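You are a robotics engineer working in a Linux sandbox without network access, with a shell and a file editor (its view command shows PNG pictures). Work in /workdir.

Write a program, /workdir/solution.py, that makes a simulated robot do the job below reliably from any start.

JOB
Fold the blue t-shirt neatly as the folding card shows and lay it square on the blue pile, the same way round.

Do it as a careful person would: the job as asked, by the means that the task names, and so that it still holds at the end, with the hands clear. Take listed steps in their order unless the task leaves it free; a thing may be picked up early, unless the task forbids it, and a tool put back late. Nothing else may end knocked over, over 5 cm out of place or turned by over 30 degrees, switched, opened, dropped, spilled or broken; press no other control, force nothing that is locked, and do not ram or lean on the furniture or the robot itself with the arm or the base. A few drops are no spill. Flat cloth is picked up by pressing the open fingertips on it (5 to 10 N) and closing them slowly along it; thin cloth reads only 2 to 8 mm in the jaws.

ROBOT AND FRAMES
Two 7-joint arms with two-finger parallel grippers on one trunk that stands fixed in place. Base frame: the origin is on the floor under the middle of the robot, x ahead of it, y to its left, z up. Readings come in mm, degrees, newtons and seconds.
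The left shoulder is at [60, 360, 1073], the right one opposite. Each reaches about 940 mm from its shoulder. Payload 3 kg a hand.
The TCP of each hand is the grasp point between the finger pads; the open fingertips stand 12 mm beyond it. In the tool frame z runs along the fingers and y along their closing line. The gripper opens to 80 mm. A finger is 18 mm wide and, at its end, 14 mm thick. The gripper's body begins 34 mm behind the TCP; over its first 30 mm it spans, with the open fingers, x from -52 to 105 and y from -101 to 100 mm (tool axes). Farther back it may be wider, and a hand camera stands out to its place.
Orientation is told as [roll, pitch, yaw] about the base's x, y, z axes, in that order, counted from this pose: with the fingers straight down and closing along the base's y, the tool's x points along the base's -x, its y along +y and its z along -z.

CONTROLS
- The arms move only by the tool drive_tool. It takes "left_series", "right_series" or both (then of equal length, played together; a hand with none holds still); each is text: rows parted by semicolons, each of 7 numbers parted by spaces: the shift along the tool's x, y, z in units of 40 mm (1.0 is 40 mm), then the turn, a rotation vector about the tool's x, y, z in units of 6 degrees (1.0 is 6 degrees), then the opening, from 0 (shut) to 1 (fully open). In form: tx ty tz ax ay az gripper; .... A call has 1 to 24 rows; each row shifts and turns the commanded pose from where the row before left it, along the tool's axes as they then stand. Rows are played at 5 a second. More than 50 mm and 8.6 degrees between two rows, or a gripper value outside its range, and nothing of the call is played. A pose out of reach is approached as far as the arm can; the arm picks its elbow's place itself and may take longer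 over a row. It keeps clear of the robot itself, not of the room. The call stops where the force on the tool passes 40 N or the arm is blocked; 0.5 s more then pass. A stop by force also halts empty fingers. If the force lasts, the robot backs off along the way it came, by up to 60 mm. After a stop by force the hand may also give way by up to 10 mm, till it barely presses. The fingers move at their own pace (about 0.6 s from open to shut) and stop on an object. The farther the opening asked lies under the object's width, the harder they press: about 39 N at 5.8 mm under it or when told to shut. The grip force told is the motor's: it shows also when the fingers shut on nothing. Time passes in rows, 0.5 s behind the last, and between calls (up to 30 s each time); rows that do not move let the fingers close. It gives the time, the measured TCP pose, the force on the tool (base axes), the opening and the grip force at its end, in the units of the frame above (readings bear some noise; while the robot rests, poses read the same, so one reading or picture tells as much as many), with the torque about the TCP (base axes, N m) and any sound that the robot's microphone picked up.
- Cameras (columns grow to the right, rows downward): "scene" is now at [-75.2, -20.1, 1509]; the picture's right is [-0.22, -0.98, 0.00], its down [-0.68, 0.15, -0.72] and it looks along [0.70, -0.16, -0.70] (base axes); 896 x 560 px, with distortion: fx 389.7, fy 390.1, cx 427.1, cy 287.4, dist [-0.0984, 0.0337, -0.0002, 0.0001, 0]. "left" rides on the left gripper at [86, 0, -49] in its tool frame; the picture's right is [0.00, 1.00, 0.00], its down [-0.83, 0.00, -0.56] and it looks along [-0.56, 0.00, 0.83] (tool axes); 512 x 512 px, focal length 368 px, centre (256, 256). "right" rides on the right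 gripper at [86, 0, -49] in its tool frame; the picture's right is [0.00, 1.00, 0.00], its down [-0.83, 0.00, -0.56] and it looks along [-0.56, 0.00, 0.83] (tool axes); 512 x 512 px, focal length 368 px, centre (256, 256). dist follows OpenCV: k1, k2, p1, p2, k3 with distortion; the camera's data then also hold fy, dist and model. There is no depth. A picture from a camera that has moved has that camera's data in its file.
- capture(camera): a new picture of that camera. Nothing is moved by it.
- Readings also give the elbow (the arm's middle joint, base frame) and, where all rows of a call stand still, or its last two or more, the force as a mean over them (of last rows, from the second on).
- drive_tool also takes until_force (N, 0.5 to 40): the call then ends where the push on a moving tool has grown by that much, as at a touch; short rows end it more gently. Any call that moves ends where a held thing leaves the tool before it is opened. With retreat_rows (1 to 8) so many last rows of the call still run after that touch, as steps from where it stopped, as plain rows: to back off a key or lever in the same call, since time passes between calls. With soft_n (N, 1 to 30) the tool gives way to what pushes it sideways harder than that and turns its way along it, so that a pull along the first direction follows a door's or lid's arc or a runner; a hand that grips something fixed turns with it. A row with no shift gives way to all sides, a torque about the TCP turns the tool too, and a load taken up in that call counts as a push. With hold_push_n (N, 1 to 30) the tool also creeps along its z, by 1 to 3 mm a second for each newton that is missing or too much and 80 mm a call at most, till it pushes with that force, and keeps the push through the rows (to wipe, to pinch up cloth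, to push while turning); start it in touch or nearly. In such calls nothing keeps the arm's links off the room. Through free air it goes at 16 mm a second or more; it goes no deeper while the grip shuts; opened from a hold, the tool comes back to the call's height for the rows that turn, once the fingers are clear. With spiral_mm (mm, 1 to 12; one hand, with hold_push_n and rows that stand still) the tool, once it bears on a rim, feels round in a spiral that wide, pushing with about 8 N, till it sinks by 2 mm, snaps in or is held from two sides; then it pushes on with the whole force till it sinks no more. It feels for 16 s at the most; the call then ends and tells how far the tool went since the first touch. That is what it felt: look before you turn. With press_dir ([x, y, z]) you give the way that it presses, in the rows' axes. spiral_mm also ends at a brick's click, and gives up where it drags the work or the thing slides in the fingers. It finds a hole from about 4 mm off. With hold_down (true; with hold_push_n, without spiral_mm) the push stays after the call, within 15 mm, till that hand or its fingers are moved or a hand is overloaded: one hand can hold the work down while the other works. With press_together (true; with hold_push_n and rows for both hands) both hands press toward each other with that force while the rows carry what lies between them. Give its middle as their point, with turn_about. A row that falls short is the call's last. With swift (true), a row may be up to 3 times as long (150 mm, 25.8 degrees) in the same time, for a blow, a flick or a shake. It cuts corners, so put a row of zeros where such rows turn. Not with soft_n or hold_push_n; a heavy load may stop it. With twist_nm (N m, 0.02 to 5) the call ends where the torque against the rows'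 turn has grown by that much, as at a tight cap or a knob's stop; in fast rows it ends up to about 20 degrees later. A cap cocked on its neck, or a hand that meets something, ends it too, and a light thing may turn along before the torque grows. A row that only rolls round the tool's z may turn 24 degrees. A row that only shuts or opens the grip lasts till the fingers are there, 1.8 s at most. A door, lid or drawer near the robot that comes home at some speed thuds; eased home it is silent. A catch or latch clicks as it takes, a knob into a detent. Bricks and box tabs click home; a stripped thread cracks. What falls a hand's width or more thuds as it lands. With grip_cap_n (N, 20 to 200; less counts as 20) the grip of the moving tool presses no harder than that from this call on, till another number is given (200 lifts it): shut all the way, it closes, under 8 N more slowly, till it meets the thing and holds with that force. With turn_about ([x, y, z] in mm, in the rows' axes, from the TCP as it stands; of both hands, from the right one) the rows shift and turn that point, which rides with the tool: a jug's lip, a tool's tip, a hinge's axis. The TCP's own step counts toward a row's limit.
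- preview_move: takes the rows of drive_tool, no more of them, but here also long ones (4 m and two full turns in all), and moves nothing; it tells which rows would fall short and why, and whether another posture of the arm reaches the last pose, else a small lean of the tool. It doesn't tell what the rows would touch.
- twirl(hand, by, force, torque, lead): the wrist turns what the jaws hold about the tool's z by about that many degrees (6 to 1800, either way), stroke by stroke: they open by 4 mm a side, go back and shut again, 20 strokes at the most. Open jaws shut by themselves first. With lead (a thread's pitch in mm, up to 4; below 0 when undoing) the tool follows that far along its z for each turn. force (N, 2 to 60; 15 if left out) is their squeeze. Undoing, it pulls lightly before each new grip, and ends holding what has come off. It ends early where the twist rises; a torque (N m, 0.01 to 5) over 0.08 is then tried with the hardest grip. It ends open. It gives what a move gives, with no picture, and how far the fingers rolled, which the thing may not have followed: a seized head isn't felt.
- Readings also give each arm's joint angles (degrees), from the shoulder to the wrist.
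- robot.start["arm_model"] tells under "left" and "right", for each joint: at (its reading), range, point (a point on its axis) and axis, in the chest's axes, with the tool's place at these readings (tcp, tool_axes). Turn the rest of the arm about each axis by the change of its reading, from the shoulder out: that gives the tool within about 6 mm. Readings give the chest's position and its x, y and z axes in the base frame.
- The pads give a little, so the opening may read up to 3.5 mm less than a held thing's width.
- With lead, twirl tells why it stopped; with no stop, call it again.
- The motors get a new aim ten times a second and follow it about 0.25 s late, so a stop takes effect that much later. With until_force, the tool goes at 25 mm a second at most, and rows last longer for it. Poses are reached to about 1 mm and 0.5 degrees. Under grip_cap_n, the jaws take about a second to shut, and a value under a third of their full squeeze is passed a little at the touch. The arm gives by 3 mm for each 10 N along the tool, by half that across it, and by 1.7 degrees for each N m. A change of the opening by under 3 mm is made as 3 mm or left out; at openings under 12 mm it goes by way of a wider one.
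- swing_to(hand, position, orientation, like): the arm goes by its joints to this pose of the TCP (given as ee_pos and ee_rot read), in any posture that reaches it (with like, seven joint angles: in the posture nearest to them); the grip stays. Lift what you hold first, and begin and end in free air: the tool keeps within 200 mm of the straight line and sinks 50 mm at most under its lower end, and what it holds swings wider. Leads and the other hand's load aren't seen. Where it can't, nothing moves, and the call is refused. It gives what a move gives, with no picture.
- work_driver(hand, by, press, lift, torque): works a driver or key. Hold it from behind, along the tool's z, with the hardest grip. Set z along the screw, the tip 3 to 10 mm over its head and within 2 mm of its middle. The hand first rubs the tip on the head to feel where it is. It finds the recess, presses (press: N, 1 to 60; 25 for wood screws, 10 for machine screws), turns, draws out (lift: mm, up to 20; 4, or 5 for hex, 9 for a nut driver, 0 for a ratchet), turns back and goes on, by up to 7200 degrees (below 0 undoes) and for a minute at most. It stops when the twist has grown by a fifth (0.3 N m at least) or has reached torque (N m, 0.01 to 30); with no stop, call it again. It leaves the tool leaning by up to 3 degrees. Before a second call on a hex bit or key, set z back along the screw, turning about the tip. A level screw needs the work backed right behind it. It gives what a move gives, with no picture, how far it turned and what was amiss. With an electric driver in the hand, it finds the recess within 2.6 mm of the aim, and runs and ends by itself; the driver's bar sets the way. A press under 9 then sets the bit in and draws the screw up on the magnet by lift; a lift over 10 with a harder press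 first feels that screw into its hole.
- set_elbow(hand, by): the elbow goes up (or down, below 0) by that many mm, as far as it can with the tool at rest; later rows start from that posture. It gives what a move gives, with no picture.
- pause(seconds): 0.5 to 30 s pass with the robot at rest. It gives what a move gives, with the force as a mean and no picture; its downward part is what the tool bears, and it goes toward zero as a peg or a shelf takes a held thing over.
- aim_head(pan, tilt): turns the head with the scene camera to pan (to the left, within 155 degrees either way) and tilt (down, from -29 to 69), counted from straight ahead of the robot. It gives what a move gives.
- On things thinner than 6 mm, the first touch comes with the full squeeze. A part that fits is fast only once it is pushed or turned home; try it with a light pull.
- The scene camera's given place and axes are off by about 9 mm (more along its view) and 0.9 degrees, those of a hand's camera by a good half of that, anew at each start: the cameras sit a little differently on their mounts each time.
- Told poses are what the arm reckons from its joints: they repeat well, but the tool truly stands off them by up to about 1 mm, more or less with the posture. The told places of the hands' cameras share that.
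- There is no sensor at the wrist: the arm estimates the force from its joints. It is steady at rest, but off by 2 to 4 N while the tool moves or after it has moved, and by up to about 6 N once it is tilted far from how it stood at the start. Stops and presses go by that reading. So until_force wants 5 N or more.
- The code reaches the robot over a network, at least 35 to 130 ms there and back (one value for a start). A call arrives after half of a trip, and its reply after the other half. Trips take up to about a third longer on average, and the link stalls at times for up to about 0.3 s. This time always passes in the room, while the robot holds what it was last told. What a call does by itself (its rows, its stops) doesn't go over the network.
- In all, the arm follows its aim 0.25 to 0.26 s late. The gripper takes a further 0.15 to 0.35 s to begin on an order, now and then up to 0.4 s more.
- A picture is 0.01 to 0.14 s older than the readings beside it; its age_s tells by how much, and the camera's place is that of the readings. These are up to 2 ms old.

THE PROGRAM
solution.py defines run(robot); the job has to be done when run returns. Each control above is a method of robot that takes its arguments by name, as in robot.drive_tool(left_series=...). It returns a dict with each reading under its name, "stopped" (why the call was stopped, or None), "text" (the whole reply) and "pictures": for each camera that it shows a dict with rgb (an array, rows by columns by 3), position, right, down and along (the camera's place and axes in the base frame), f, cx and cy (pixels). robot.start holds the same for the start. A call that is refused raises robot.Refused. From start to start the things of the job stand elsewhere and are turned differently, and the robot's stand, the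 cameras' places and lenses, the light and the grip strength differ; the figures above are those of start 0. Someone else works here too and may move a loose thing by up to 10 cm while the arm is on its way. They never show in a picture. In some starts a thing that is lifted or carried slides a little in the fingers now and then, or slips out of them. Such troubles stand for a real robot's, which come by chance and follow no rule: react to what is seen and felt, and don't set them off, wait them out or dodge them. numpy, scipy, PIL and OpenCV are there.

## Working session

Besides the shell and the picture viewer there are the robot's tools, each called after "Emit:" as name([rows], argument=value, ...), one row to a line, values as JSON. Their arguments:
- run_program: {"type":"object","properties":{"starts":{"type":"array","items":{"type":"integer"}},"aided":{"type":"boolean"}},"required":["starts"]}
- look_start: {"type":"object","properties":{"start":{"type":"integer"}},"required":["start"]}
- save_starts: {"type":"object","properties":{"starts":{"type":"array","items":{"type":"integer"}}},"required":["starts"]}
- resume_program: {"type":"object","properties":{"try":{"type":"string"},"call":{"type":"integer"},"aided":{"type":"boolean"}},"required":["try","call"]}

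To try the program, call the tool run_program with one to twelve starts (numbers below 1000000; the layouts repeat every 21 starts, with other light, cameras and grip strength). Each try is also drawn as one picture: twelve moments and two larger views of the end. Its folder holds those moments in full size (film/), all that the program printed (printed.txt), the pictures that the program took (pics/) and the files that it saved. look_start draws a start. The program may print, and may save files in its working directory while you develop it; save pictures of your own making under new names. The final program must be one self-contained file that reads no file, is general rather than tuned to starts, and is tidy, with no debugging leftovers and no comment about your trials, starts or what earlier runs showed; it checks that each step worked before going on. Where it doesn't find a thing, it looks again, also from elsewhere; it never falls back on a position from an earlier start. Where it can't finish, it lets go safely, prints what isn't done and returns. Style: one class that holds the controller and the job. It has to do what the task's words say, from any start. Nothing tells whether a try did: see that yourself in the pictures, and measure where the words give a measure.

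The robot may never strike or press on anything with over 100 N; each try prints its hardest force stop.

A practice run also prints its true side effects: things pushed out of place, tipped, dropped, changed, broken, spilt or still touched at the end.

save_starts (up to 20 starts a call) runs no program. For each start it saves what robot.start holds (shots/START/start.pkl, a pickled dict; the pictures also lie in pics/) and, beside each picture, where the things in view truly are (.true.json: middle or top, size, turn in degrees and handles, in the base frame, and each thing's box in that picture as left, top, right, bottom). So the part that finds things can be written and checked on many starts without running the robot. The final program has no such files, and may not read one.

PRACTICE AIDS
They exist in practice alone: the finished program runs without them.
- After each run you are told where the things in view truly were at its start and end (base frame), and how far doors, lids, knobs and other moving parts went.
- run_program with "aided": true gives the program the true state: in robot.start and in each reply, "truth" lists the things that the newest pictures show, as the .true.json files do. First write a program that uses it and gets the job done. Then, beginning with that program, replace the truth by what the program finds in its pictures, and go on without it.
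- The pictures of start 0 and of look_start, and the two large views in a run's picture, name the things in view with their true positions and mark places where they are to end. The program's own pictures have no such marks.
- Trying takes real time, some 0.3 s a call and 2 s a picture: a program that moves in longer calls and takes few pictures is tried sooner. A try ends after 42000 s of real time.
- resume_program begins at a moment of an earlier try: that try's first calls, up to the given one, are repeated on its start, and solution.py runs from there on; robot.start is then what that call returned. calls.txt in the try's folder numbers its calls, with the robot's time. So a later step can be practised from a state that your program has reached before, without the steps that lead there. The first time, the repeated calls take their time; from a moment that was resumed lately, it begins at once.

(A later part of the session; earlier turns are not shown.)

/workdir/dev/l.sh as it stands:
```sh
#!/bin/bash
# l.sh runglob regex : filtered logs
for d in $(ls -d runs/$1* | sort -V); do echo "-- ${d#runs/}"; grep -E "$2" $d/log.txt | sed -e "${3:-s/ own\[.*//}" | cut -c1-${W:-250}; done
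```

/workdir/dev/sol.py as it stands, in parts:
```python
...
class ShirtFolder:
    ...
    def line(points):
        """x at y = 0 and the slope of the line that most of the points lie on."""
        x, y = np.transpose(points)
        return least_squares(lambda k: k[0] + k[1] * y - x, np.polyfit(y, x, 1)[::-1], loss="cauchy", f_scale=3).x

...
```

View /workdir/start0/pics/000_scene.png

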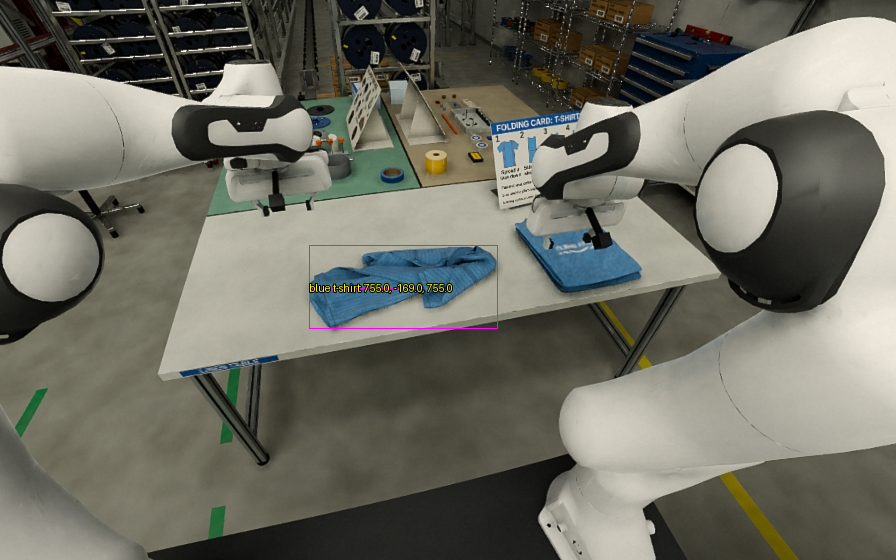

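```bash
cd /workdir; cat runs/017_start11/log.txt | cut -c1-330; ls runs/017_start11/v/*.jpg | xargs -n1 basename | tr '\n' ' '; python dev/s.py 017 'foldfarside+@0' 4 330 420,1060,-480,400,745
```

```text
{'joints': 1, 'tuck': (75, 245), 'slide': 40, 'flip': 0, 'last': (34, 1.0), 'close': (0.0,), 'hem': (0, 9, 22, 0.38)}
2 == survey t2.5 L[401,620,1100] w80.2 R[399,-620,1100] w80.2 J[0,-27,-33,137,-16,66,-25][-20,-23,-16,138,-7,65,-32] own[[756,47,755],[729,32,742],[809,-112,771],[582,-276,751]] neck[749,-378,747] o0.32 top796 @20:40
17 == calibrate t13.7 L[656,-79,939] w80.2 R[656,-420,939] w80.2 J[54,45,-25,75,19,64,97][-10,18,4,115,-2,47,-75] own[[756,47,755],[729,32,742],[809,-112,771],[582,-276,751]] neck[749,-378,747] o0.32 top796 @20:40
20 == find_front_edge t17.1 L[588,-18,1033] w80.2 R[589,-398,1034] w80.2 J[37,40,-10,65,20,103,27][0,18,-4,98,-1,94,-4] own[[756,47,755],[729,32,742],[809,-112,771],[582,-276,751]] neck[749,-378,747] o0.32 top796 @20:40
23 == feel_table t23.8 L[573,213,901] w80.2 R[588,-398,1034] w80.2 J[37,13,-21,130,8,38,11][0,18,-4,98,-1,94,-4] own[[756,47,755],[729,32,742],[809,-112,771],[582,-276,751]] neck[749,-378,747] o0.32 top796 @20:41
27 == find_pile t27.5 L[573,212,900] w80.2 R[764,-652,1112] w80.2 J[37,13,-21,130,8,38,11][-16,37,-2,62,-20,75,-104] own[[756,47,755],[729,32,742],[809,-112,771],[582,-276,751]] neck[749,-378,747] o0.32 top796 @20:41
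31 over t32.5 L[754,22,762] w30.8 R[595,-269,760] w30.0 J[26,66,0,59,0,55,-62][11,32,-1,126,1,21,7] @20:43
32 pressed t33.6 L[754,22,760] w30.8 R[595,-269,756] w30.0 J[26,67,0,58,0,55,-62][11,33,-1,126,1,21,7] F4,2 @20:43
35 pinched t39.2 L[754,22,759] w3.0 R[596,-269,756] w3.0 J[26,67,1,58,0,55,-63][11,33,-1,126,2,21,7] F6,6 @20:50
35 == take_side t39.2 L[754,22,759] w3.0 R[596,-269,756] w3.0 J[26,67,1,58,0,55,-63][11,33,-1,126,2,21,7] own[[755,37,759],[744,34,741],[809,-112,771],[582,-272,743]] neck[748,-378,747] o0.31 top796 @20:50
   found (([757.2,  46.5]), ([ 581.6, -255.3]), 16.32444696031329, (([759. ,  45.6]), ([ 579. , -264.2])))
37 hanging t42.2 L[618,209,1380] w3.0 R[621,-316,1492] w3.0 J[17,-17,0,109,-17,46,-65][10,-14,-4,89,-6,60,-83] own[[619,225,1380],[599,224,928],[547,-251,778],[630,-328,1482]] neck[590,-405,1112] o0.14 top1487 @20:53
39 tucked t44.4 L[914,208,1242] w3.0 R[916,-316,1350] w3.0 J[12,39,-2,57,-12,36,-72][6,35,-5,56,-1,27,-86] own[[915,223,1240],[969,227,789],[845,-246,741],[928,-329,1342]] neck[1017,-352,971] o0.16 top1345 @20:54
41 spread t47.9 L[472,251,778] w3.0 R[385,-275,853] w2.7 J[9,19,4,150,-8,11,-69][16,-7,-1,168,0,19,-75] own[[473,267,777],[787,256,742],[800,-232,741],[386,-287,839]] neck[709,-373,742] o0.83 top848 @20:57
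41 == spread t47.9 L[472,251,778] w3.0 R[385,-275,853] w2.7 J[9,19,4,150,-8,11,-69][16,-7,-1,168,0,19,-75] own[[473,267,777],[787,256,742],[800,-232,741],[386,-287,839]] neck[709,-373,742] o0.83 top848 @20:57
43 near folded t50.2 L[601,250,762] w3.0 R[723,-276,766] w3.0 J[6,33,5,125,-8,22,-73][9,46,-2,97,2,37,-119] own[[602,266,760],[787,256,742],[801,-232,741],[729,-285,750]] neck[714,-374,742] o0.65 top770 @20:59
46 == fold_near_side t53.9 L[649,250,873] w79.8 R[763,-247,877] w79.8 J[3,25,7,116,-5,39,-76][11,41,-2,87,2,52,-117] own[[638,267,754],[787,256,742],[801,-232,741],[745,-277,746]] neck[714,-373,742] o0.65 top765 @21:00
49 viewed t55.9 L[590,170,1117] w79.8 R[592,-231,1118] w79.8 J[16,6,3,103,2,79,18][29,3,-17,107,3,78,12] own[[638,267,754],[787,256,742],[801,-232,741],[745,-277,746]] neck[714,-373,742] o0.65 top765 @21:01
50 over t58.3 L[823,272,758] w39.9 R[892,-320,759] w39.9 J[8,66,-2,61,2,53,5][10,76,-14,48,17,43,-3] @21:01
51 pressed t59.3 L[823,272,758] w39.9 R[892,-320,758] w39.9 J[8,66,-2,61,2,53,5][10,77,-14,46,17,43,-3] F5,2 @21:02
54 pinched t60.9 L[824,271,758] w2.3 R[894,-320,758] w2.7 J[8,66,-2,61,2,53,5][10,77,-14,45,17,44,-3] F5,6 @21:03
56 far folded t62.8 L[843,272,762] w2.3 R[779,-320,762] w2.7 J[8,70,-2,53,2,55,6][14,56,-14,81,16,45,-5] own[[642,279,758],[804,266,741],[794,-240,741],[742,-276,746]] neck[711,-374,742] o0.60 top774 @21:05
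59 == fold_far_side t67.0 L[843,231,874] w79.8 R[780,-279,874] w80.2 J[11,60,-2,54,2,64,9][18,45,-15,82,13,54,0] own[[648,275,757],[803,249,742],[794,-231,743],[743,-267,745]] neck[715,-362,742] o0.59 top776 @21:07
   found (([549.3,  -0. ]), ([841. , 281.3]), 930.5601995211541, {'left': (827.196699081693, 823.0046439655988, 271.61582559403723), 'right': (831.70442354002, 895.5601995211541, -319.38417440596277)})
62 viewed t68.8 L[593,168,1116] w79.8 R[592,-229,1118] w80.2 J[18,6,1,102,2,79,19][31,3,-18,106,3,78,12] own[[648,275,757],[803,249,742],[794,-231,743],[743,-267,745]] neck[715,-362,742] o0.59 top776 @21:08
63 over t71.3 L[845,254,761] w59.7 R[580,269,761] w60.0 J[-1,64,11,71,7,32,-48][52,67,-2,65,-1,28,8] @21:08
64 pressed t72.3 L[845,253,760] w59.7 R[581,270,760] w60.0 J[-1,64,11,70,7,32,-48][52,68,-2,64,-1,29,8] F4,2 @21:09
67 pinched t74.7 L[845,252,759] w4.9 R[583,271,759] w4.2 J[-1,64,11,70,7,32,-48][52,68,-2,64,-2,28,8] F6,6 @21:10
69 hem up t76.6 L[848,261,1066] w4.6 R[583,262,1065] w4.2 J[-12,42,26,67,-6,59,-37][51,41,0,66,-2,54,6] own[[635,290,1053],[843,293,1043],[804,-50,741],[753,-78,745]] neck[716,-182,742] o0.44 top1079 @21:12
   SHORT call 70 {'right': ([582.0, -110.0, 776.0], [581.0, -86.0, 806.0]), 'left': ([848.0, -110.0, 776.0], [849.0, -79.0, 811.0])} left hand out of reach, approached as far as the arm can: row 8 (row 8: the arm would meet the other arm; short by 6.0 mm and 2.0 degrees)
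71 hem folded t79.7 L[849,-79,811] w4.6 R[581,-86,806] w4.2 J[12,94,48,36,-35,10,-2][18,30,11,129,18,2,-15] own[[636,-73,799],[836,-66,788],[805,-54,741],[753,-80,745]] neck[715,-182,742] o0.33 top824 @21:14
   SHORT call 73 {'left': ([849.0, -129.0, 833.0], [848.0, -86.0, 811.0]), 'right': ([581.0, -136.0, 828.0], [581.0, -104.0, 807.0])} left hand out of reach, approached as far as the arm can: row 1 (row 1: the arm would meet the other arm; short by 13.0 mm and 1.0 degrees)
74 == fold_hem t84.0 L[848,-86,900] w80.2 R[581,-104,896] w80.2 J[6,81,46,51,-47,10,14][18,16,8,133,17,13,-14] own[[638,-90,771],[837,-54,779],[803,-53,741],[752,-81,745]] neck[715,-183,742] o0.33 top801 @21:17
   found (([554.2,   0. ]), ([879.8,  -0. ]), 290.61582559403723, -389.38417440596277, {'right': ([582.2, 271.4]), 'left': ([847.9, 250.4])})
78 viewed t88.8 L[591,150,1118] w80.2 R[593,-190,1120] w80.2 J[18,7,2,102,3,79,20][19,5,-2,104,2,79,16] own[[638,-90,771],[837,-54,779],[803,-53,741],[752,-81,745]] neck[715,-183,742] o0.33 top801 @21:17
80 over t94.0 L[452,600,1101] w80.2 R[735,132,768] w80.2 J[-2,-19,-27,132,-9,65,-24][40,75,-5,47,-11,43,47] @21:18
81 pressed t95.0 L[452,600,1101] w80.2 R[736,133,763] w80.2 J[-2,-19,-27,132,-9,65,-24][40,77,-5,45,-11,44,47] F0,-0 @21:18
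83 pinched t100.6 L[452,599,1101] w80.2 R[740,133,759] w2.7 J[-2,-19,-27,132,-9,65,-24][40,79,-5,41,-11,45,46] F0,6 @21:22
85 lifted t103.1 L[453,600,1100] w80.2 R[738,-167,1176] w2.7 J[-2,-19,-27,132,-9,65,-24][15,31,2,59,-1,90,16] own[[713,-288,804],[731,-238,844],[790,-192,774],[718,-211,760]] neck[727,-182,741] o0.09 top1176 @21:24
88 carried t106.5 L[722,119,1019] w80.2 R[805,-701,1174] w2.7 J[19,28,-10,94,57,64,-109][-20,29,-9,80,57,33,22] own[[692,-630,804],[769,-639,842],[830,-635,780],[767,-523,759]] neck[804,-548,747] o0.13 top1173 @21:27
91 touched down t108.3 L[721,119,1020] w80.2 R[899,-695,1109] w2.7 J[19,28,-10,94,57,64,-109][-20,52,-5,54,60,29,23] own[[747,-654,788],[822,-648,815],[843,-644,780],[770,-532,765]] neck[808,-554,748] o0.14 top1107 @21:28
94 laid t112.1 L[721,120,1020] w80.2 R[588,-718,802] w2.7 J[19,28,-10,94,57,64,-109][-32,36,-1,113,80,19,-21] own[[741,-652,790],[802,-652,802],[853,-641,781],[773,-536,753]] neck[809,-557,746] o0.18 top880 @21:30
96 == turn_onto_pile t115.5 L[721,119,1020] w80.2 R[538,-721,932] w47.9 J[19,28,-10,94,57,64,-109][-30,14,-8,127,61,25,-4] own[[741,-652,788],[805,-652,802],[853,-641,780],[773,-536,753]] neck[809,-557,746] o0.18 top879 @21:31
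   found (([738.6, -18.9]), -90.0, 371.0, 362.0)
   SHORT call 97 {'right': ([723.0, -647.0, 1143.0], [640.0, -678.0, 1049.0])} right hand out of reach, approached as far as the arm can: row 6 (row 6: joint 7 at its end (1 is at the shoulder); short by 30.0 mm and 19.0 degrees)
99 == final t118.8 L[722,119,1019] w80.2 R[640,-678,1049] w79.8 J[19,28,-10,94,57,64,-109][49,74,-94,116,87,51,119] own[[741,-652,788],[805,-652,802],[853,-641,780],[773,-536,753]] neck[809,-557,746] o0.18 top879 @21:31
pile (array([ 753.1, -707.9]), 3.900493860244751, 351.7515256471902, 283.00204932159056) top 775.3689330219348 edge 483.5601995211541 table 740.5 mount {'left': array([-2.4,  1.8,  3.8, -0.3, -0.8,  0.5]), 'right': array([ 1.8,  0.1, -2.2, -0.3,  0.6, -0.8])}
002_survey_scene.jpg 004_calibrate_left.jpg 005_calibrate_right.jpg 007_calibrate_left.jpg 008_calibrate_right.jpg 010_calibrate_left.jpg 011_calibrate_right.jpg 013_calibrate_left.jpg 014_calibrate_right.jpg 016_calibrate_left.jpg 017_calibrate_right.jpg 019_findfrontedge_left.jpg 020_findfrontedge_right.jpg 025_findpile_right.jpg 027_findpile_right.jpg 029_takeside_left.jpg 030_takeside_right.jpg 034_pinched_left.jpg 035_pinched_right.jpg 037_hanging_scene.jpg 039_tucked_scene.jpg 041_spread_scene.jpg 043_nearfolded_scene.jpg 048_foldfarside_left.jpg 049_foldfarside_right.jpg 053_pinched_left.jpg 054_pinched_right.jpg 056_farfolded_scene.jpg 061_foldhem_left.jpg 062_foldhem_right.jpg 066_pinched_left.jpg 067_pinched_right.jpg 069_hemup_scene.jpg 071_hemfolded_scene.jpg 077_turnontopile_left.jpg 078_turnontopile_right.jpg 083_pinched_right.jpg 085_lifted_scene.jpg 087_carried_scene.jpg 088_carried_left.jpg 090_toucheddown_scene.jpg 091_toucheddown_left.jpg 093_laid_scene.jpg 094_laid_left.jpg 098_final_right.jpg 099_final_left.jpg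 
```

View /workdir/pics/a.jpg

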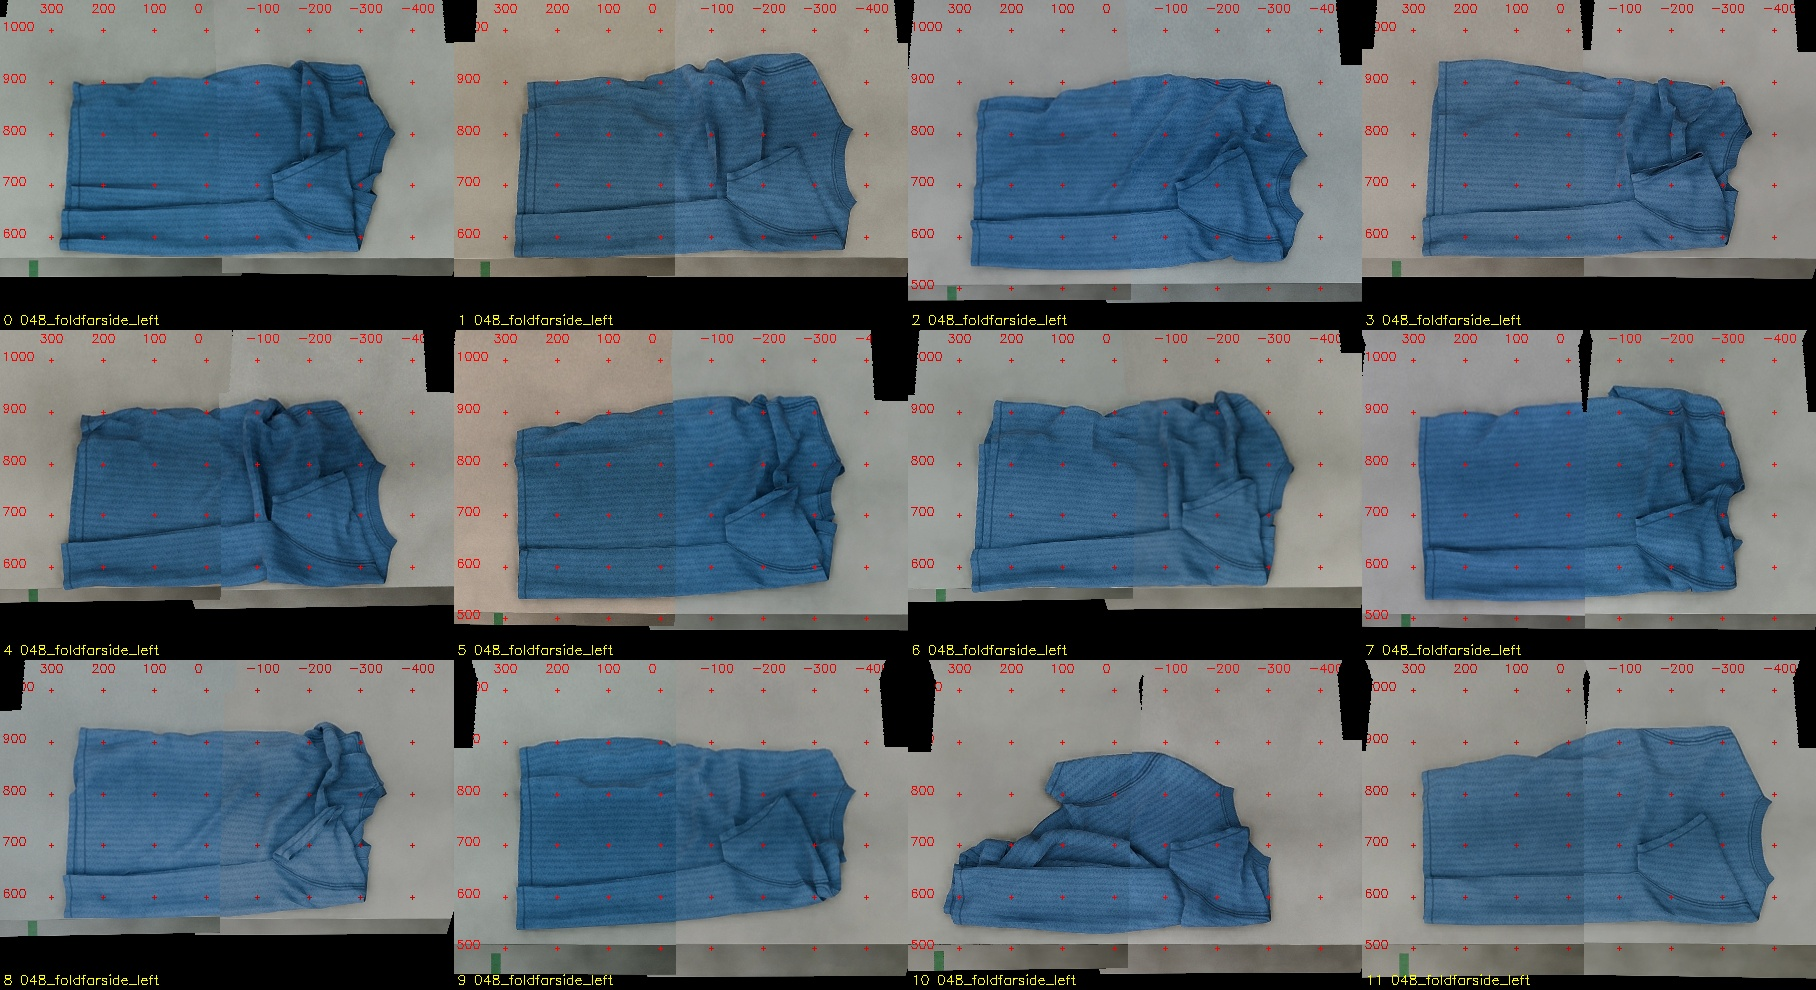

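```bash
cd /workdir; C=0,480,150,780 python dev/s.py 017_start0,017_start5,017_start11,017_start2 'hanging,tucked,spread_scene' 3 400; W=330 dev/l.sh 017 '^(37|39|41) (hang|tuck|spread)' 's/ J\[.*\] own/ own/' | sed 's/ w[0-9.]*//g' | cut -c1-190
```

```text
-- 017_start0
37 hanging t40.6 L[620,248,1379] R[625,-275,1490] own[[632,268,1375],[631,246,914],[575,-207,778],[635,-279,1481]] neck[628,-329,1108] o0.13 top1486 @20:53
39 tucked t42.7 L[910,248,1238] R[910,-276,1352] own[[923,268,1232],[986,243,775],[854,-211,741],[923,-281,1345]] neck[1000,-282,975] o0.17 top1348 @20:54
41 spread t46.2 L[498,251,778] R[401,-274,854] own[[502,271,766],[859,247,742],[814,-219,741],[402,-279,840]] neck[718,-334,752] o0.77 top849 @20:57
-- 017_start1
37 hanging t35.6 L[622,247,1379] R[622,-278,1489] own[[631,270,1371],[633,253,908],[529,-202,770],[632,-284,1479]] neck[606,-358,1100] o0.15 top1486 @20:51
39 tucked t37.7 L[912,247,1256] R[912,-278,1364] own[[921,269,1249],[966,250,786],[839,-204,745],[925,-284,1360]] neck[997,-309,980] o0.15 top1364 @20:53
41 spread t41.2 L[501,251,782] R[403,-277,857] own[[504,274,771],[852,249,742],[833,-205,741],[404,-283,842]] neck[733,-356,742] o0.82 top853 @20:55
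-- 017_start2
37 hanging t31.6 L[618,210,1380] R[625,-318,1490] own[[626,234,1384],[587,220,933],[546,-246,785],[636,-327,1480]] neck[592,-378,1114] o0.13 top1489 @20:48
39 tucked t33.3 L[882,210,1244] R[884,-314,1357] own[[890,233,1249],[961,219,803],[827,-220,741],[895,-324,1348]] neck[977,-316,981] o0.17 top1356 @20:50
41 spread t36.7 L[471,252,779] R[385,-276,854] own[[478,276,776],[846,246,742],[801,-198,741],[385,-286,840]] neck[682,-338,757] o0.80 top853 @20:53
-- 017_start3
37 hanging t38.1 L[620,246,1379] R[622,-275,1490] own[[642,262,1369],[641,242,906],[682,-214,777],[629,-293,1483]] neck[701,-260,1112] o0.10 top1486 @20:53
39 tucked t40.0 L[910,248,1221] R[911,-276,1331] own[[932,262,1211],[995,240,757],[815,-199,741],[919,-293,1326]] neck[987,-284,957] o0.16 top1330 @20:54
41 spread t43.5 L[497,249,778] R[403,-275,852] own[[508,267,763],[935,243,743],[738,-206,741],[403,-288,840]] neck[721,-328,756] o0.77 top846 @20:56
-- 017_start4
37 hanging t42.9 L[623,253,1378] R[619,-276,1488] own[[640,270,1373],[648,228,918],[653,-178,790],[629,-288,1479]] neck[669,-311,1113] o0.11 top1488 @20:54
39 tucked t44.8 L[911,250,1247] R[910,-277,1350] own[[928,268,1241],[997,230,789],[835,-198,742],[922,-289,1345]] neck[983,-305,983] o0.16 top1350 @20:55
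41 spread t48.1 L[500,252,782] R[401,-275,850] own[[508,273,769],[886,235,742],[790,-205,741],[402,-286,835]] neck[708,-336,742] o0.77 top851 @20:58
-- 017_start5
37 hanging t37.1 L[620,208,1380] R[626,-314,1491] own[[621,231,1378],[613,229,929],[556,-253,776],[636,-324,1481]] neck[616,-386,1111] o0.13 top1487 @20:52
39 tucked t39.1 L[914,209,1240] R[916,-315,1355] own[[916,232,1237],[972,226,789],[852,-249,743],[929,-326,1347]] neck[995,-313,972] o0.16 top1350 @20:53
41 spread t42.6 L[471,250,779] R[388,-270,853] own[[472,273,775],[832,263,741],[807,-220,741],[389,-281,838]] neck[710,-343,742] o0.81 top847 @20:55
-- 017_start6
37 hanging t35.6 L[619,248,1381] R[621,-275,1490] own[[631,271,1370],[643,225,911],[533,-201,793],[631,-287,1480]] neck[602,-320,1115] o0.13 top1487 @20:53
39 tucked t37.6 L[911,248,1241] R[912,-275,1350] own[[924,271,1229],[1008,228,781],[861,-173,741],[925,-287,1342]] neck[984,-273,977] o0.16 top1346 @20:55
41 spread t41.0 L[498,250,779] R[404,-275,852] own[[504,272,766],[901,226,742],[820,-176,741],[404,-286,838]] neck[705,-321,753] o0.74 top849 @20:57
-- 017_start7
37 hanging t37.8 L[622,246,1381] R[619,-275,1492] own[[623,272,1382],[673,256,932],[610,-208,767],[630,-284,1481]] neck[636,-303,1098] o0.10 top1489 @20:53
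39 tucked t40.4 L[885,247,1263] R[883,-277,1374] own[[886,273,1263],[858,268,814],[850,-197,741],[897,-286,1366]] neck[931,-321,987] o0.13 top1371 @20:54
41 spread t44.6 L[472,250,781] R[385,-275,853] own[[474,276,780],[882,285,742],[837,-188,741],[386,-284,837]] neck[701,-307,742] o0.82 top848 @20:57
-- 017_start8
37 hanging t43.0 L[622,207,1381] R[624,-315,1490] own[[631,225,1371],[638,209,912],[568,-247,780],[634,-325,1480]] neck[613,-352,1109] o0.13 top1486 @20:56
39 tucked t45.6 L[909,208,1239] R[910,-314,1348] own[[919,225,1231],[895,208,772],[871,-188,741],[922,-324,1342]] neck[962,-315,970] o0.12 top1346 @20:58
41 spread t49.0 L[495,250,780] R[400,-276,852] own[[495,267,768],[924,237,742],[821,-177,741],[401,-287,838]] neck[718,-322,760] o0.78 top846 @21:00
-- 017_start9
37 hanging t42.4 L[620,250,1381] R[622,-274,1490] own[[629,271,1374],[623,263,915],[551,-208,768],[631,-284,1481]] neck[593,-364,1105] o0.13 top1488 @20:52
39 tucked t44.4 L[884,250,1222] R[886,-276,1330] own[[894,270,1213],[969,265,762],[748,-208,744],[897,-286,1322]] neck[963,-307,940] o0.18 top1328 @20:53
41 spread t48.0 L[471,250,780] R[385,-276,852] own[[475,270,767],[883,266,742],[696,-213,741],[385,-285,838]] neck[714,-366,742] o0.80 top847 @20:56
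-- 017_start10
37 hanging t35.2 L[619,250,1378] R[623,-274,1491] own[[637,268,1373],[636,278,1335],[684,66,877],[632,-283,1482]] neck[662,-229,1106] o0.14 top1489 @20:49
39 tucked t37.1 L[884,251,1239] R[886,-274,1351] own[[902,269,1232],[902,280,1195],[984,66,744],[898,-283,1342]] neck[963,-232,969] o0.17 top1347 @20:51
41 spread t41.1 L[471,248,778] R[384,-276,853] own[[481,264,762],[494,277,747],[835,63,741],[385,-285,839]] neck[730,-251,742] o0.63 top849 @20:55
-- 017_start11
37 hanging t42.2 L[618,209,1380] R[621,-316,1492] own[[619,225,1380],[599,224,928],[547,-251,778],[630,-328,1482]] neck[590,-405,1112] o0.14 top1487 @20:53
39 tucked t44.4 L[914,208,1242] R[916,-316,1350] own[[915,223,1240],[969,227,789],[845,-246,741],[928,-329,1342]] neck[1017,-352,971] o0.16 top1345 @20:54
41 spread t47.9 L[472,251,778] R[385,-275,853] own[[473,267,777],[787,256,742],[800,-232,741],[386,-287,839]] neck[709,-373,742] o0.83 top848 @20:57
```

View /workdir/pics/a.jpg

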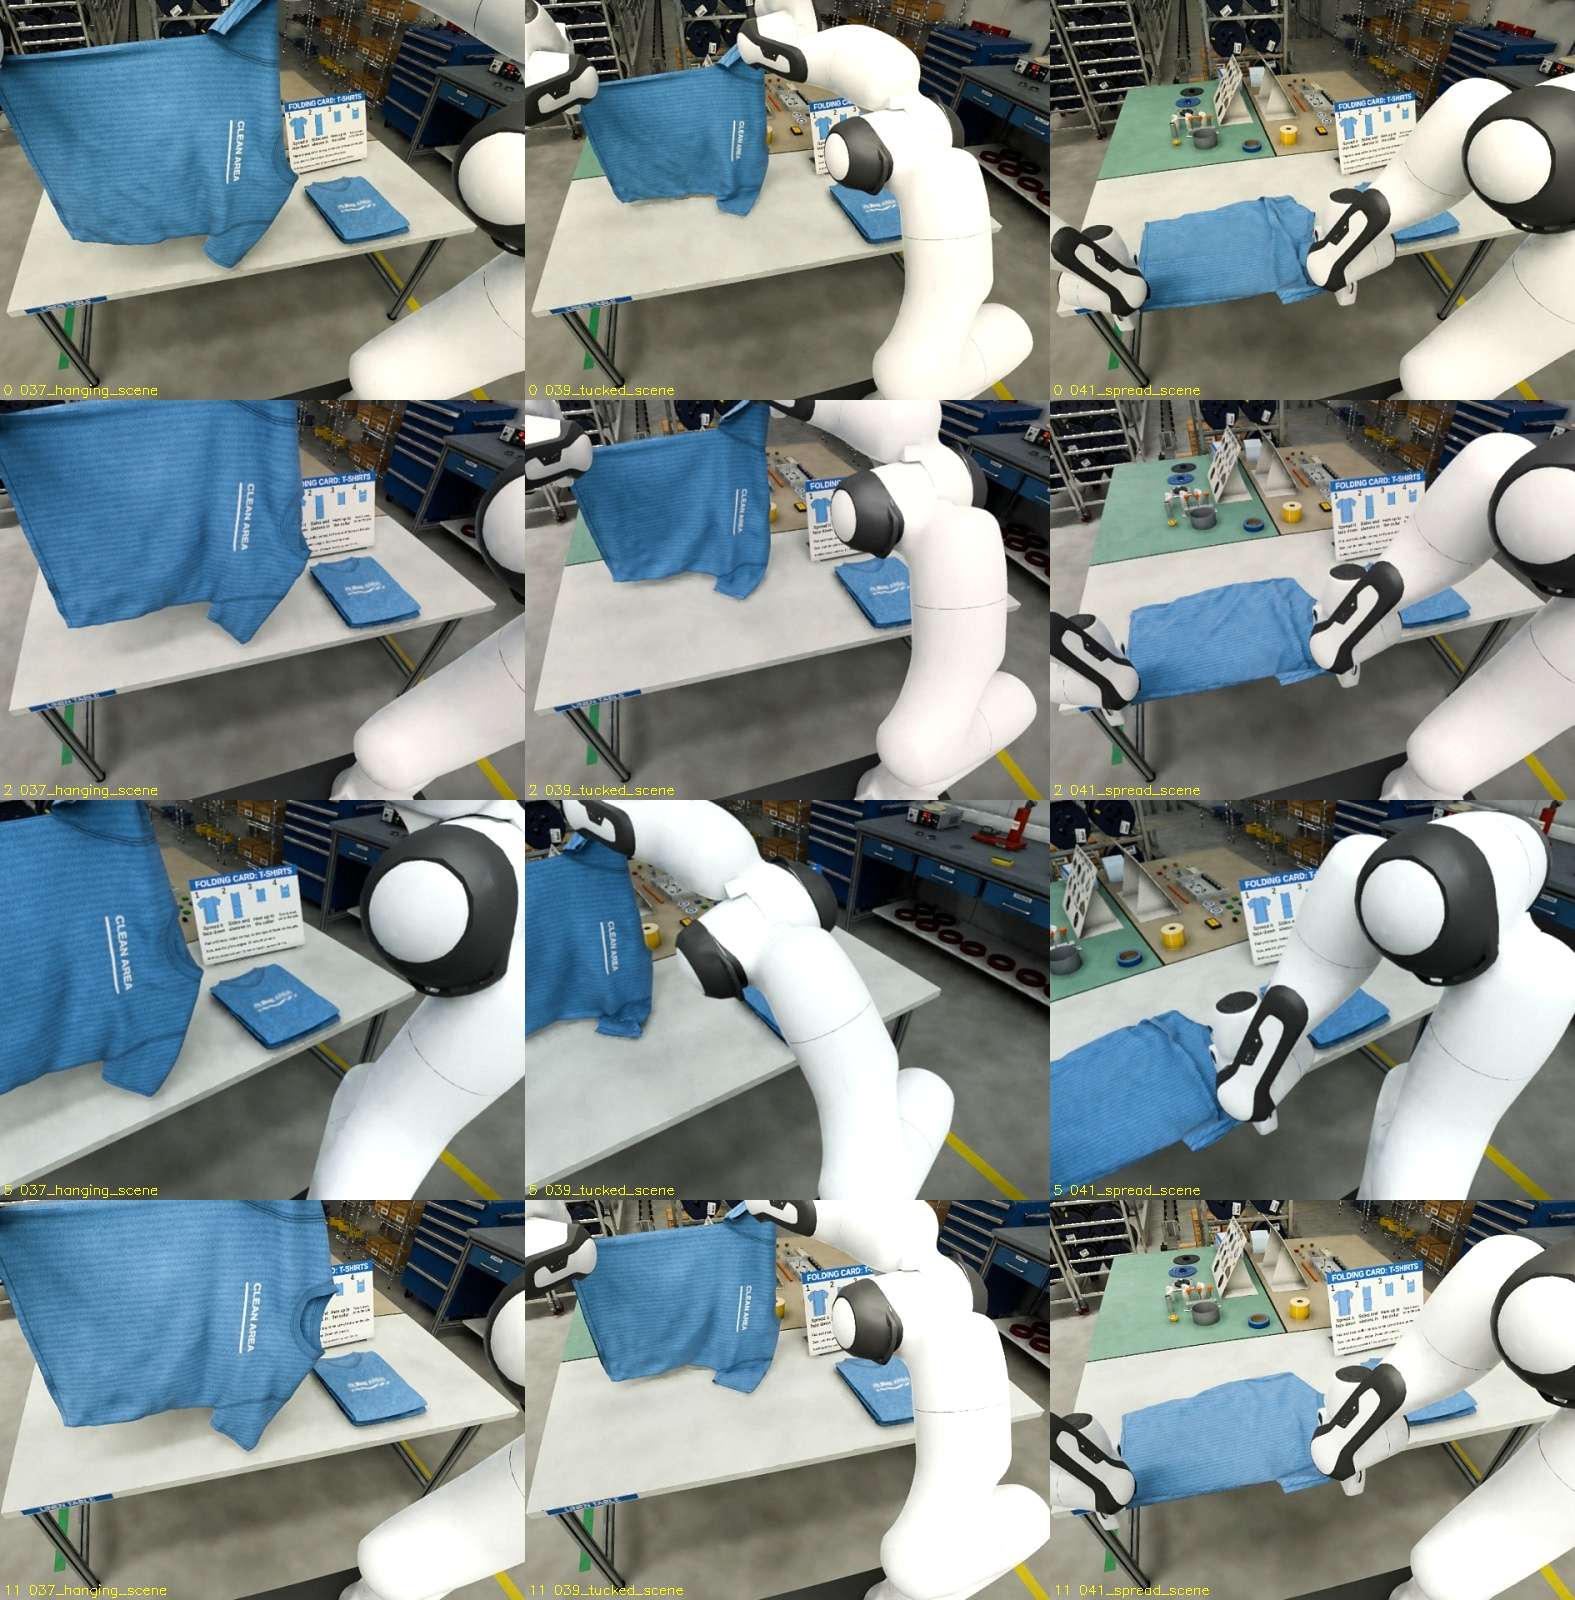

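```bash
cd /workdir; which gcc cc g++ clang tcc; python -c "import numba" ; python -c "import mujoco"; cat dev/r2.py; cat runs/017_start11/calls.txt | cut -c1-200 | sed -n 30,46p
```

```text
def run(robot):
    s = Dev(Spy(robot)); s.shots=('hem up',)
    def dry():
        s.table += 100; y=200
        V=[dict(el=-200),dict(el=-400),dict(rl=18),dict(rl=18,el=-200),dict(ly=-180),dict(ly=-180,rl=18),dict(ly=-180,rl=18,el=-200),
           dict(apart=25),dict(apart=25,rl=18),dict(ry=45,rl=20,ly=-45,ll=20),dict(ry=45,rl=20,ly=-135),dict(ry=35,rl=20,el=-200,apart=20)][START%12]
        s.log(str(V)); g=V.get
        s.move(left=((650,400,1100),s.attitude(g('ly',0)/2)),right=((600,-200,1100),s.attitude(0)))
        xs={'right':s.edge+20,'left':s.edge+235}
        A={'right':s.attitude(g('ry',0),g('rl',0),g('ry',0)),'left':s.attitude(g('ly',0),g('ll',0),g('ly',0))}
        s.move(left=(s.at((xs['left'],y),100),A['left'],.6))
        if g('el'): s.state.update(s.robot.set_elbow(hand='left',by=g('el')))
        s.log('elbow %s %s'%(s.state['left_elbow'],s.state['left_joint angles']))
        s.move(**{h: [(s.at((xs[h],y),60),A[h],.6),(s.at((xs[h],y),15),)] for h in HANDS}); s.note('hem up')
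        def P(h,y,z,t=1):
            ax=A[h]
            if g('apart'): ax=Rotation.from_rotvec((-SIDE[h]*g('apart')*t,0,0),degrees=True).as_matrix()@ax
            p=s.at((xs[h],y),z)
            for k in range(60):
                if s.overreach(h,p,ax)<-3: break
                ax=Rotation.from_rotvec((-SIDE[h],0,0),degrees=True).as_matrix()@ax
            return p,ax
        top=230
        s.follow([{h: P(h,y,z,t) for h in HANDS} for z,t in ((60,.5),(150,1),(top,1))], step=70); s.note('top')
        path = ((0.35, 0.8 * top), (0.7, 0.45 * top), (0.93, 70), (1.0, 32)); end=-110
        s.follow([{h: P(h,y + (end - y) * t,z) for h in HANDS} for t, z in path], step=70); s.note('hem folded')
        s.log('elbow %s %s'%(s.state['left_elbow'],s.state['right_elbow']))
    def nopinch(grips,*a):
        s.log(str({h:g[0] for h,g in grips.items()}))
    s.dry=dry; s.pinch=nopinch; s.save=lambda:0
    s.stages('survey','calibrate','find_front_edge','take_side','dry')
30 30.0 s capture
31 32.5 s drive_tool
32 33.6 s drive_tool
33 39.2 s drive_tool
34 39.3 s capture
35 39.4 s capture
36 42.2 s drive_tool
37 42.3 s capture
38 44.4 s drive_tool
39 44.4 s capture
40 47.9 s drive_tool
41 48.0 s capture
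42 50.2 s drive_tool
43 50.4 s capture
44 51.4 s drive_tool
45 52.6 s drive_tool
46 53.9 s drive_toolwhich: no gcc in (/usr/local/sbin:/usr/local/bin:/usr/sbin:/usr/bin:/sbin:/bin)
which: no cc in (/usr/local/sbin:/usr/local/bin:/usr/sbin:/usr/bin:/sbin:/bin)
which: no g++ in (/usr/local/sbin:/usr/local/bin:/usr/sbin:/usr/bin:/sbin:/bin)
which: no clang in (/usr/local/sbin:/usr/local/bin:/usr/sbin:/usr/bin:/sbin:/bin)
which: no tcc in (/usr/local/sbin:/usr/local/bin:/usr/sbin:/usr/bin:/sbin:/bin)
Traceback (most recent call last):
  File "<string>", line 1, in <module>
    import numba
ModuleNotFoundError: No module named 'numba'
```

```bash
cd /workdir; cat > dev/chain.py <<'E'
import numpy as np, cv2
def sim(paths, L, N=31, drag=0.6, mu=0.6, bend=18., swing=None, T=None, snap=0.2):
    """paths: list of arrays (t,x,z) of the hand; L lengths. returns snapshots [time,batch,N,2]"""
    B=len(paths); L=np.broadcast_to(L,(B,)).astype(float); seg=(L/(N-1))[:,None]
    T=T or max(p[-1,0] for p in paths)+.6; dt=4e-4; ts=np.arange(0,T,dt)
    k=np.ones(int(.12/dt)); k/=k.sum()
    H=np.array([[np.convolve(np.r_[np.full(len(k)-1,p[0,c]),np.interp(ts,p[:,0],p[:,c])],k,'valid') for c in (1,2)] for p in paths]).transpose(2,0,1)
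    s=np.arange(N)[None]*seg; P=np.stack([H[0,:,:1]+(0 if swing is None else np.array(swing)[:,None]*(s/L[:,None])**1.5)+0*s,H[0,:,1:]-s],-1); V=np.zeros_like(P)
    EI=9810*bend**3; out=[]
    for i,t in enumerate(ts):
        c=P[:,2:]-2*P[:,1:-1]+P[:,:-2]; F=np.zeros_like(P); F[:,2:]-=c; F[:,1:-1]+=2*c; F[:,:-2]-=c
        V+=dt*(F*EI/seg[...,None]**4+[0,-9810]-drag*V*(1+np.linalg.norm(V,axis=-1,keepdims=True)/500))
        Q=P+dt*V; Q[:,0]=H[i]
        for it in range(2):
            for a in (0,1):
                A,Bq=Q[:,a:-1:2],Q[:,a+1::2]; d=Bq-A; n=np.linalg.norm(d,axis=-1); e=d*((n-seg)/n/2)[...,None]; A+=e; Bq-=e
                Q[:,0]=H[i]
        pen=np.maximum(-Q[...,1],0); dx=Q[...,0]-P[...,0]; Q[...,0]-=np.clip(dx,-mu*pen,mu*pen); Q[...,1]+=pen
        V=(Q-P)/dt; P=Q
        if i%int(snap/dt)==0: out.append(P.copy())
    out.append(P); return np.array(out)
def draw(S,name,cols=4,x0=300,x1=1150,z1=800,sc=.45,labels=None):
    ims=[]
    for b in range(S.shape[1]):
        im=np.full((int(z1*sc)+15,int((x1-x0)*sc),3),255,np.uint8)
        for x in range(x0,x1,100): cv2.line(im,(int((x-x0)*sc),0),(int((x-x0)*sc),999),(225,)*3); cv2.putText(im,str(x),(int((x-x0)*sc),10),0,.3,(0,0,0))
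        for i,P in enumerate(S[:,b]):
            f=i/len(S); cv2.polylines(im,[np.c_[(P[:,0]-x0)*sc,(z1-P[:,1])*sc].astype(np.int32)],False,(int(255*(1-f)),90,int(255*f)),1,cv2.LINE_AA)
        if labels: cv2.putText(im,labels[b],(3,28),0,.4,(0,0,0))
        ims.append(im)
    while len(ims)%cols: ims.append(ims[0]*0)
    cv2.imwrite(name,np.vstack([np.hstack(ims[i:i+cols]) for i in range(0,len(ims),cols)]))
E
cat > dev/c1.py <<'E'
import sys; sys.path.insert(0,'/workdir/dev')
from chain import *
c=685
def path(rows,ts=1): r=np.array(rows,float); return np.c_[np.arange(len(r))*.2*ts,r]
# rows: x, height of left hand over the table (hem corner hangs 462 below)
def rows(top,rise,land=0):
    h=570-rise   # left height at which the tuck line lands
    fw=[(620,745-rise),(635,742-rise),(670,735-rise)]
    n=5
    fw+=[(670+(top-670)*(i+1)/n,735-rise+(h+75-735+rise)*(i+1)/n) for i in range(n)]
    back=[(top-15,h+45),(top-45,h+10),(top-80,h-45),(top-125,h-110),(top-175,h-175),(top-225,h-240),(c-80,170),(c-135,105),(c-175,62),(c-198,42)]
    return fw+back
P=[];Ls=[];sw=[];lab=[]
for top,rise in ((880,110),(900,110),(880,70),(900,70)):
  for ts,s0 in ((1,0),(1,40),(1,-40),(1.25,0)):
    r=np.array(rows(top,rise),float)
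    P.append(path(r,ts)); Ls.append(462); sw.append(s0); lab.append(f'{top} {rise} ts{ts} s{s0} hem')
    f=np.clip((np.arange(len(r))-11)/6,0,1)
    q=r+np.c_[-94*f,rise*(1-f)+72*f]; P.append(path(q,ts)); Ls.append(715); sw.append(s0); lab.append('sleeve')
S=sim(P,np.array(Ls),swing=sw)
for i in range(0,len(P),2):
    a,b=S[-1,i],S[-1,i+1]; print(lab[i],'far %.0f tip %.0f | sleeve far %.0f tip %.0f'%(a[:,0].max(),a[-1,0],b[:,0].max(),b[-1,0]))
draw(S[:,[0,1,6,7,16,17,22,23]],'/workdir/pics/a.jpg',labels=[lab[i] for i in [0,1,6,7,16,17,22,23]])
E
time python dev/c1.py
```

```text
880 110 ts1 s0 hem far 889 tip 889 | sleeve far 876 tip 733
880 110 ts1 s40 hem far 888 tip 888 | sleeve far 892 tip 749
880 110 ts1 s-40 hem far 889 tip 889 | sleeve far 887 tip 721
880 110 ts1.25 s0 hem far 865 tip 865 | sleeve far 863 tip 720
900 110 ts1 s0 hem far 908 tip 908 | sleeve far 896 tip 753
900 110 ts1 s40 hem far 907 tip 907 | sleeve far 911 tip 768
900 110 ts1 s-40 hem far 907 tip 907 | sleeve far 857 tip 714
900 110 ts1.25 s0 hem far 886 tip 886 | sleeve far 904 tip 737
880 70 ts1 s0 hem far 836 tip 836 | sleeve far 876 tip 733
880 70 ts1 s40 hem far 836 tip 836 | sleeve far 892 tip 749
880 70 ts1 s-40 hem far 834 tip 834 | sleeve far 887 tip 721
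880 70 ts1.25 s0 hem far 802 tip 802 | sleeve far 863 tip 720
900 70 ts1 s0 hem far 845 tip 845 | sleeve far 896 tip 753
900 70 ts1 s40 hem far 855 tip 855 | sleeve far 911 tip 768
900 70 ts1 s-40 hem far 846 tip 846 | sleeve far 881 tip 738
900 70 ts1.25 s0 hem far 815 tip 815 | sleeve far 904 tip 737
real	0m2.557s
user	0m2.584s
sys	0m0.032s
```

View /workdir/pics/a.jpg

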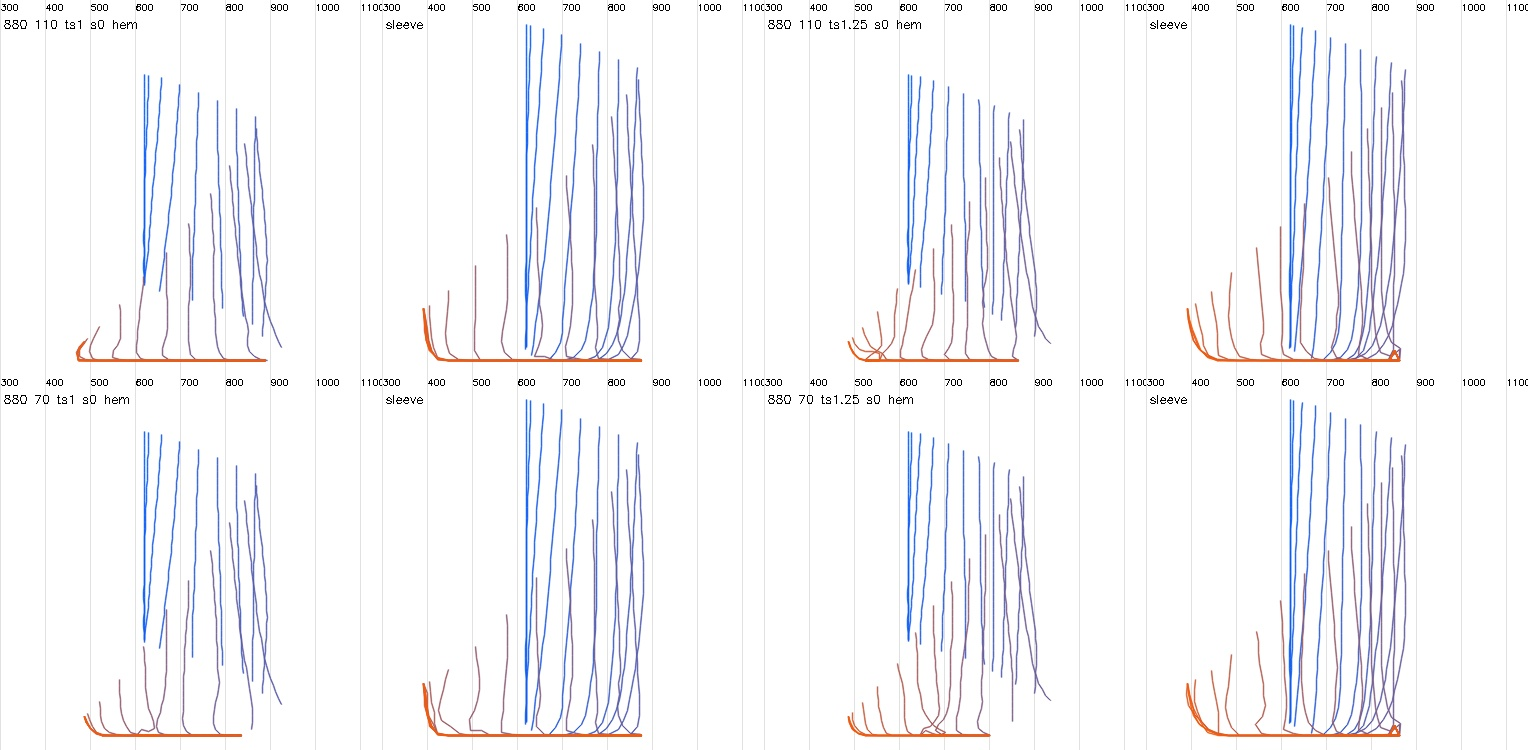

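```bash
cd /workdir; cat > dev/c2.py <<'E'
import sys; sys.path.insert(0,'/workdir/dev')
from chain import *
import itertools
c=685
def path(rows,ts=1): r=np.array(rows,float); return np.c_[np.arange(len(r))*.2*ts,r]
def rows(top,v,h,d,b):
    xs=[top-v*i for i in range(8)][::-1]; xs=[620]+[x for x in xs if x>635]
    fw=[(x,635+(h-635)*i/(len(xs)-1)) for i,x in enumerate(xs)]
    n=len(fw)
    back=[(top-b,h-d),(top-2*b-10,h-2*d)]
    x,z=back[-1]
    for t in (1,2,3,4,5): back.append((x+(c-135-x)*t/5,z+(95-z)*t/5))
    back+=[(c-175,60),(c-198,42)]
    return fw+back,n
P=[];Ls=[];sw=[];lab=[];keys=list(itertools.product((895,),(50,65,80),(500,525,550,575),(25,40,55),(0,20)))
var=((1,0),(1,30),(1,-30),(1.25,0))
for k in keys:
  for ts,s0 in var:
    r,n=rows(*k); r=np.array(r,float)
    P.append(path(r,ts)); Ls.append(462); sw.append(s0)
    f=np.clip((np.arange(len(r))-n-2)/6,0,1)
    q=r+np.c_[-94*f,110*(1-f)+72*f]; P.append(path(q,ts)); Ls.append(715); sw.append(s0)
S=sim(P,np.array(Ls),swing=sw,snap=9)[-1].reshape(len(keys),len(var),2,-1,2)
out=[]
for k,s in zip(keys,S):
    hf=s[:,0,:,0].max(1); ht=s[:,0,-1,0]; sf=s[:,1,:,0].max(1); st=s[:,1,-1,0]
    out.append((min(ht.min(),sf.min()),k,ht.round(),sf.round(),(sf-st).round()))
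for o in sorted(out,key=lambda o:-o[0])[:14]: print(*o[1:])
E
time python dev/c2.py
```

```text
(895, 50, 575, 55, 0) [935. 926. 939. 906.] [917. 918. 922. 927.] [143. 143. 143. 143.]
(895, 80, 575, 55, 0) [940. 938. 937. 905.] [922. 925. 921. 954.] [143. 143. 143. 119.]
(895, 80, 525, 55, 20) [937. 938. 936. 925.] [899. 901. 899. 899.] [167. 167. 167. 167.]
(895, 80, 550, 55, 0) [940. 940. 940. 937.] [899. 900. 898. 902.] [167. 167. 167. 167.]
(895, 65, 550, 55, 20) [920. 922. 918. 898.] [926. 926. 924. 931.] [143. 143. 143. 143.]
(895, 65, 525, 55, 20) [939. 938. 940. 925.] [901. 901. 897. 904.] [167. 167. 167. 167.]
(895, 50, 575, 40, 0) [908. 898. 915. 897.] [943. 953. 931. 926.] [119. 119. 119. 143.]
(895, 65, 550, 55, 0) [939. 940. 938. 919.] [898. 897. 901. 931.] [167. 167. 167. 143.]
(895, 65, 525, 40, 0) [938. 938. 936. 920.] [896. 896. 897. 903.] [167. 167. 167. 167.]
(895, 50, 550, 40, 0) [930. 920. 938. 915.] [920. 930. 895. 900.] [143. 143. 167. 167.]
(895, 80, 550, 55, 20) [922. 919. 925. 894.] [925. 924. 926. 931.] [143. 143. 143. 143.]
(895, 50, 550, 25, 0) [922. 896. 915. 892.] [923. 907. 913. 898.] [143. 119. 143. 167.]
(895, 50, 550, 55, 20) [930. 922. 937. 921.] [892. 922. 894. 900.] [167. 143. 167. 167.]
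(895, 80, 550, 40, 0) [938. 933. 940. 890.] [916. 917. 917. 926.] [143. 143. 143. 143.]
real	0m25.213s
user	0m25.173s
sys	0m0.120s
```

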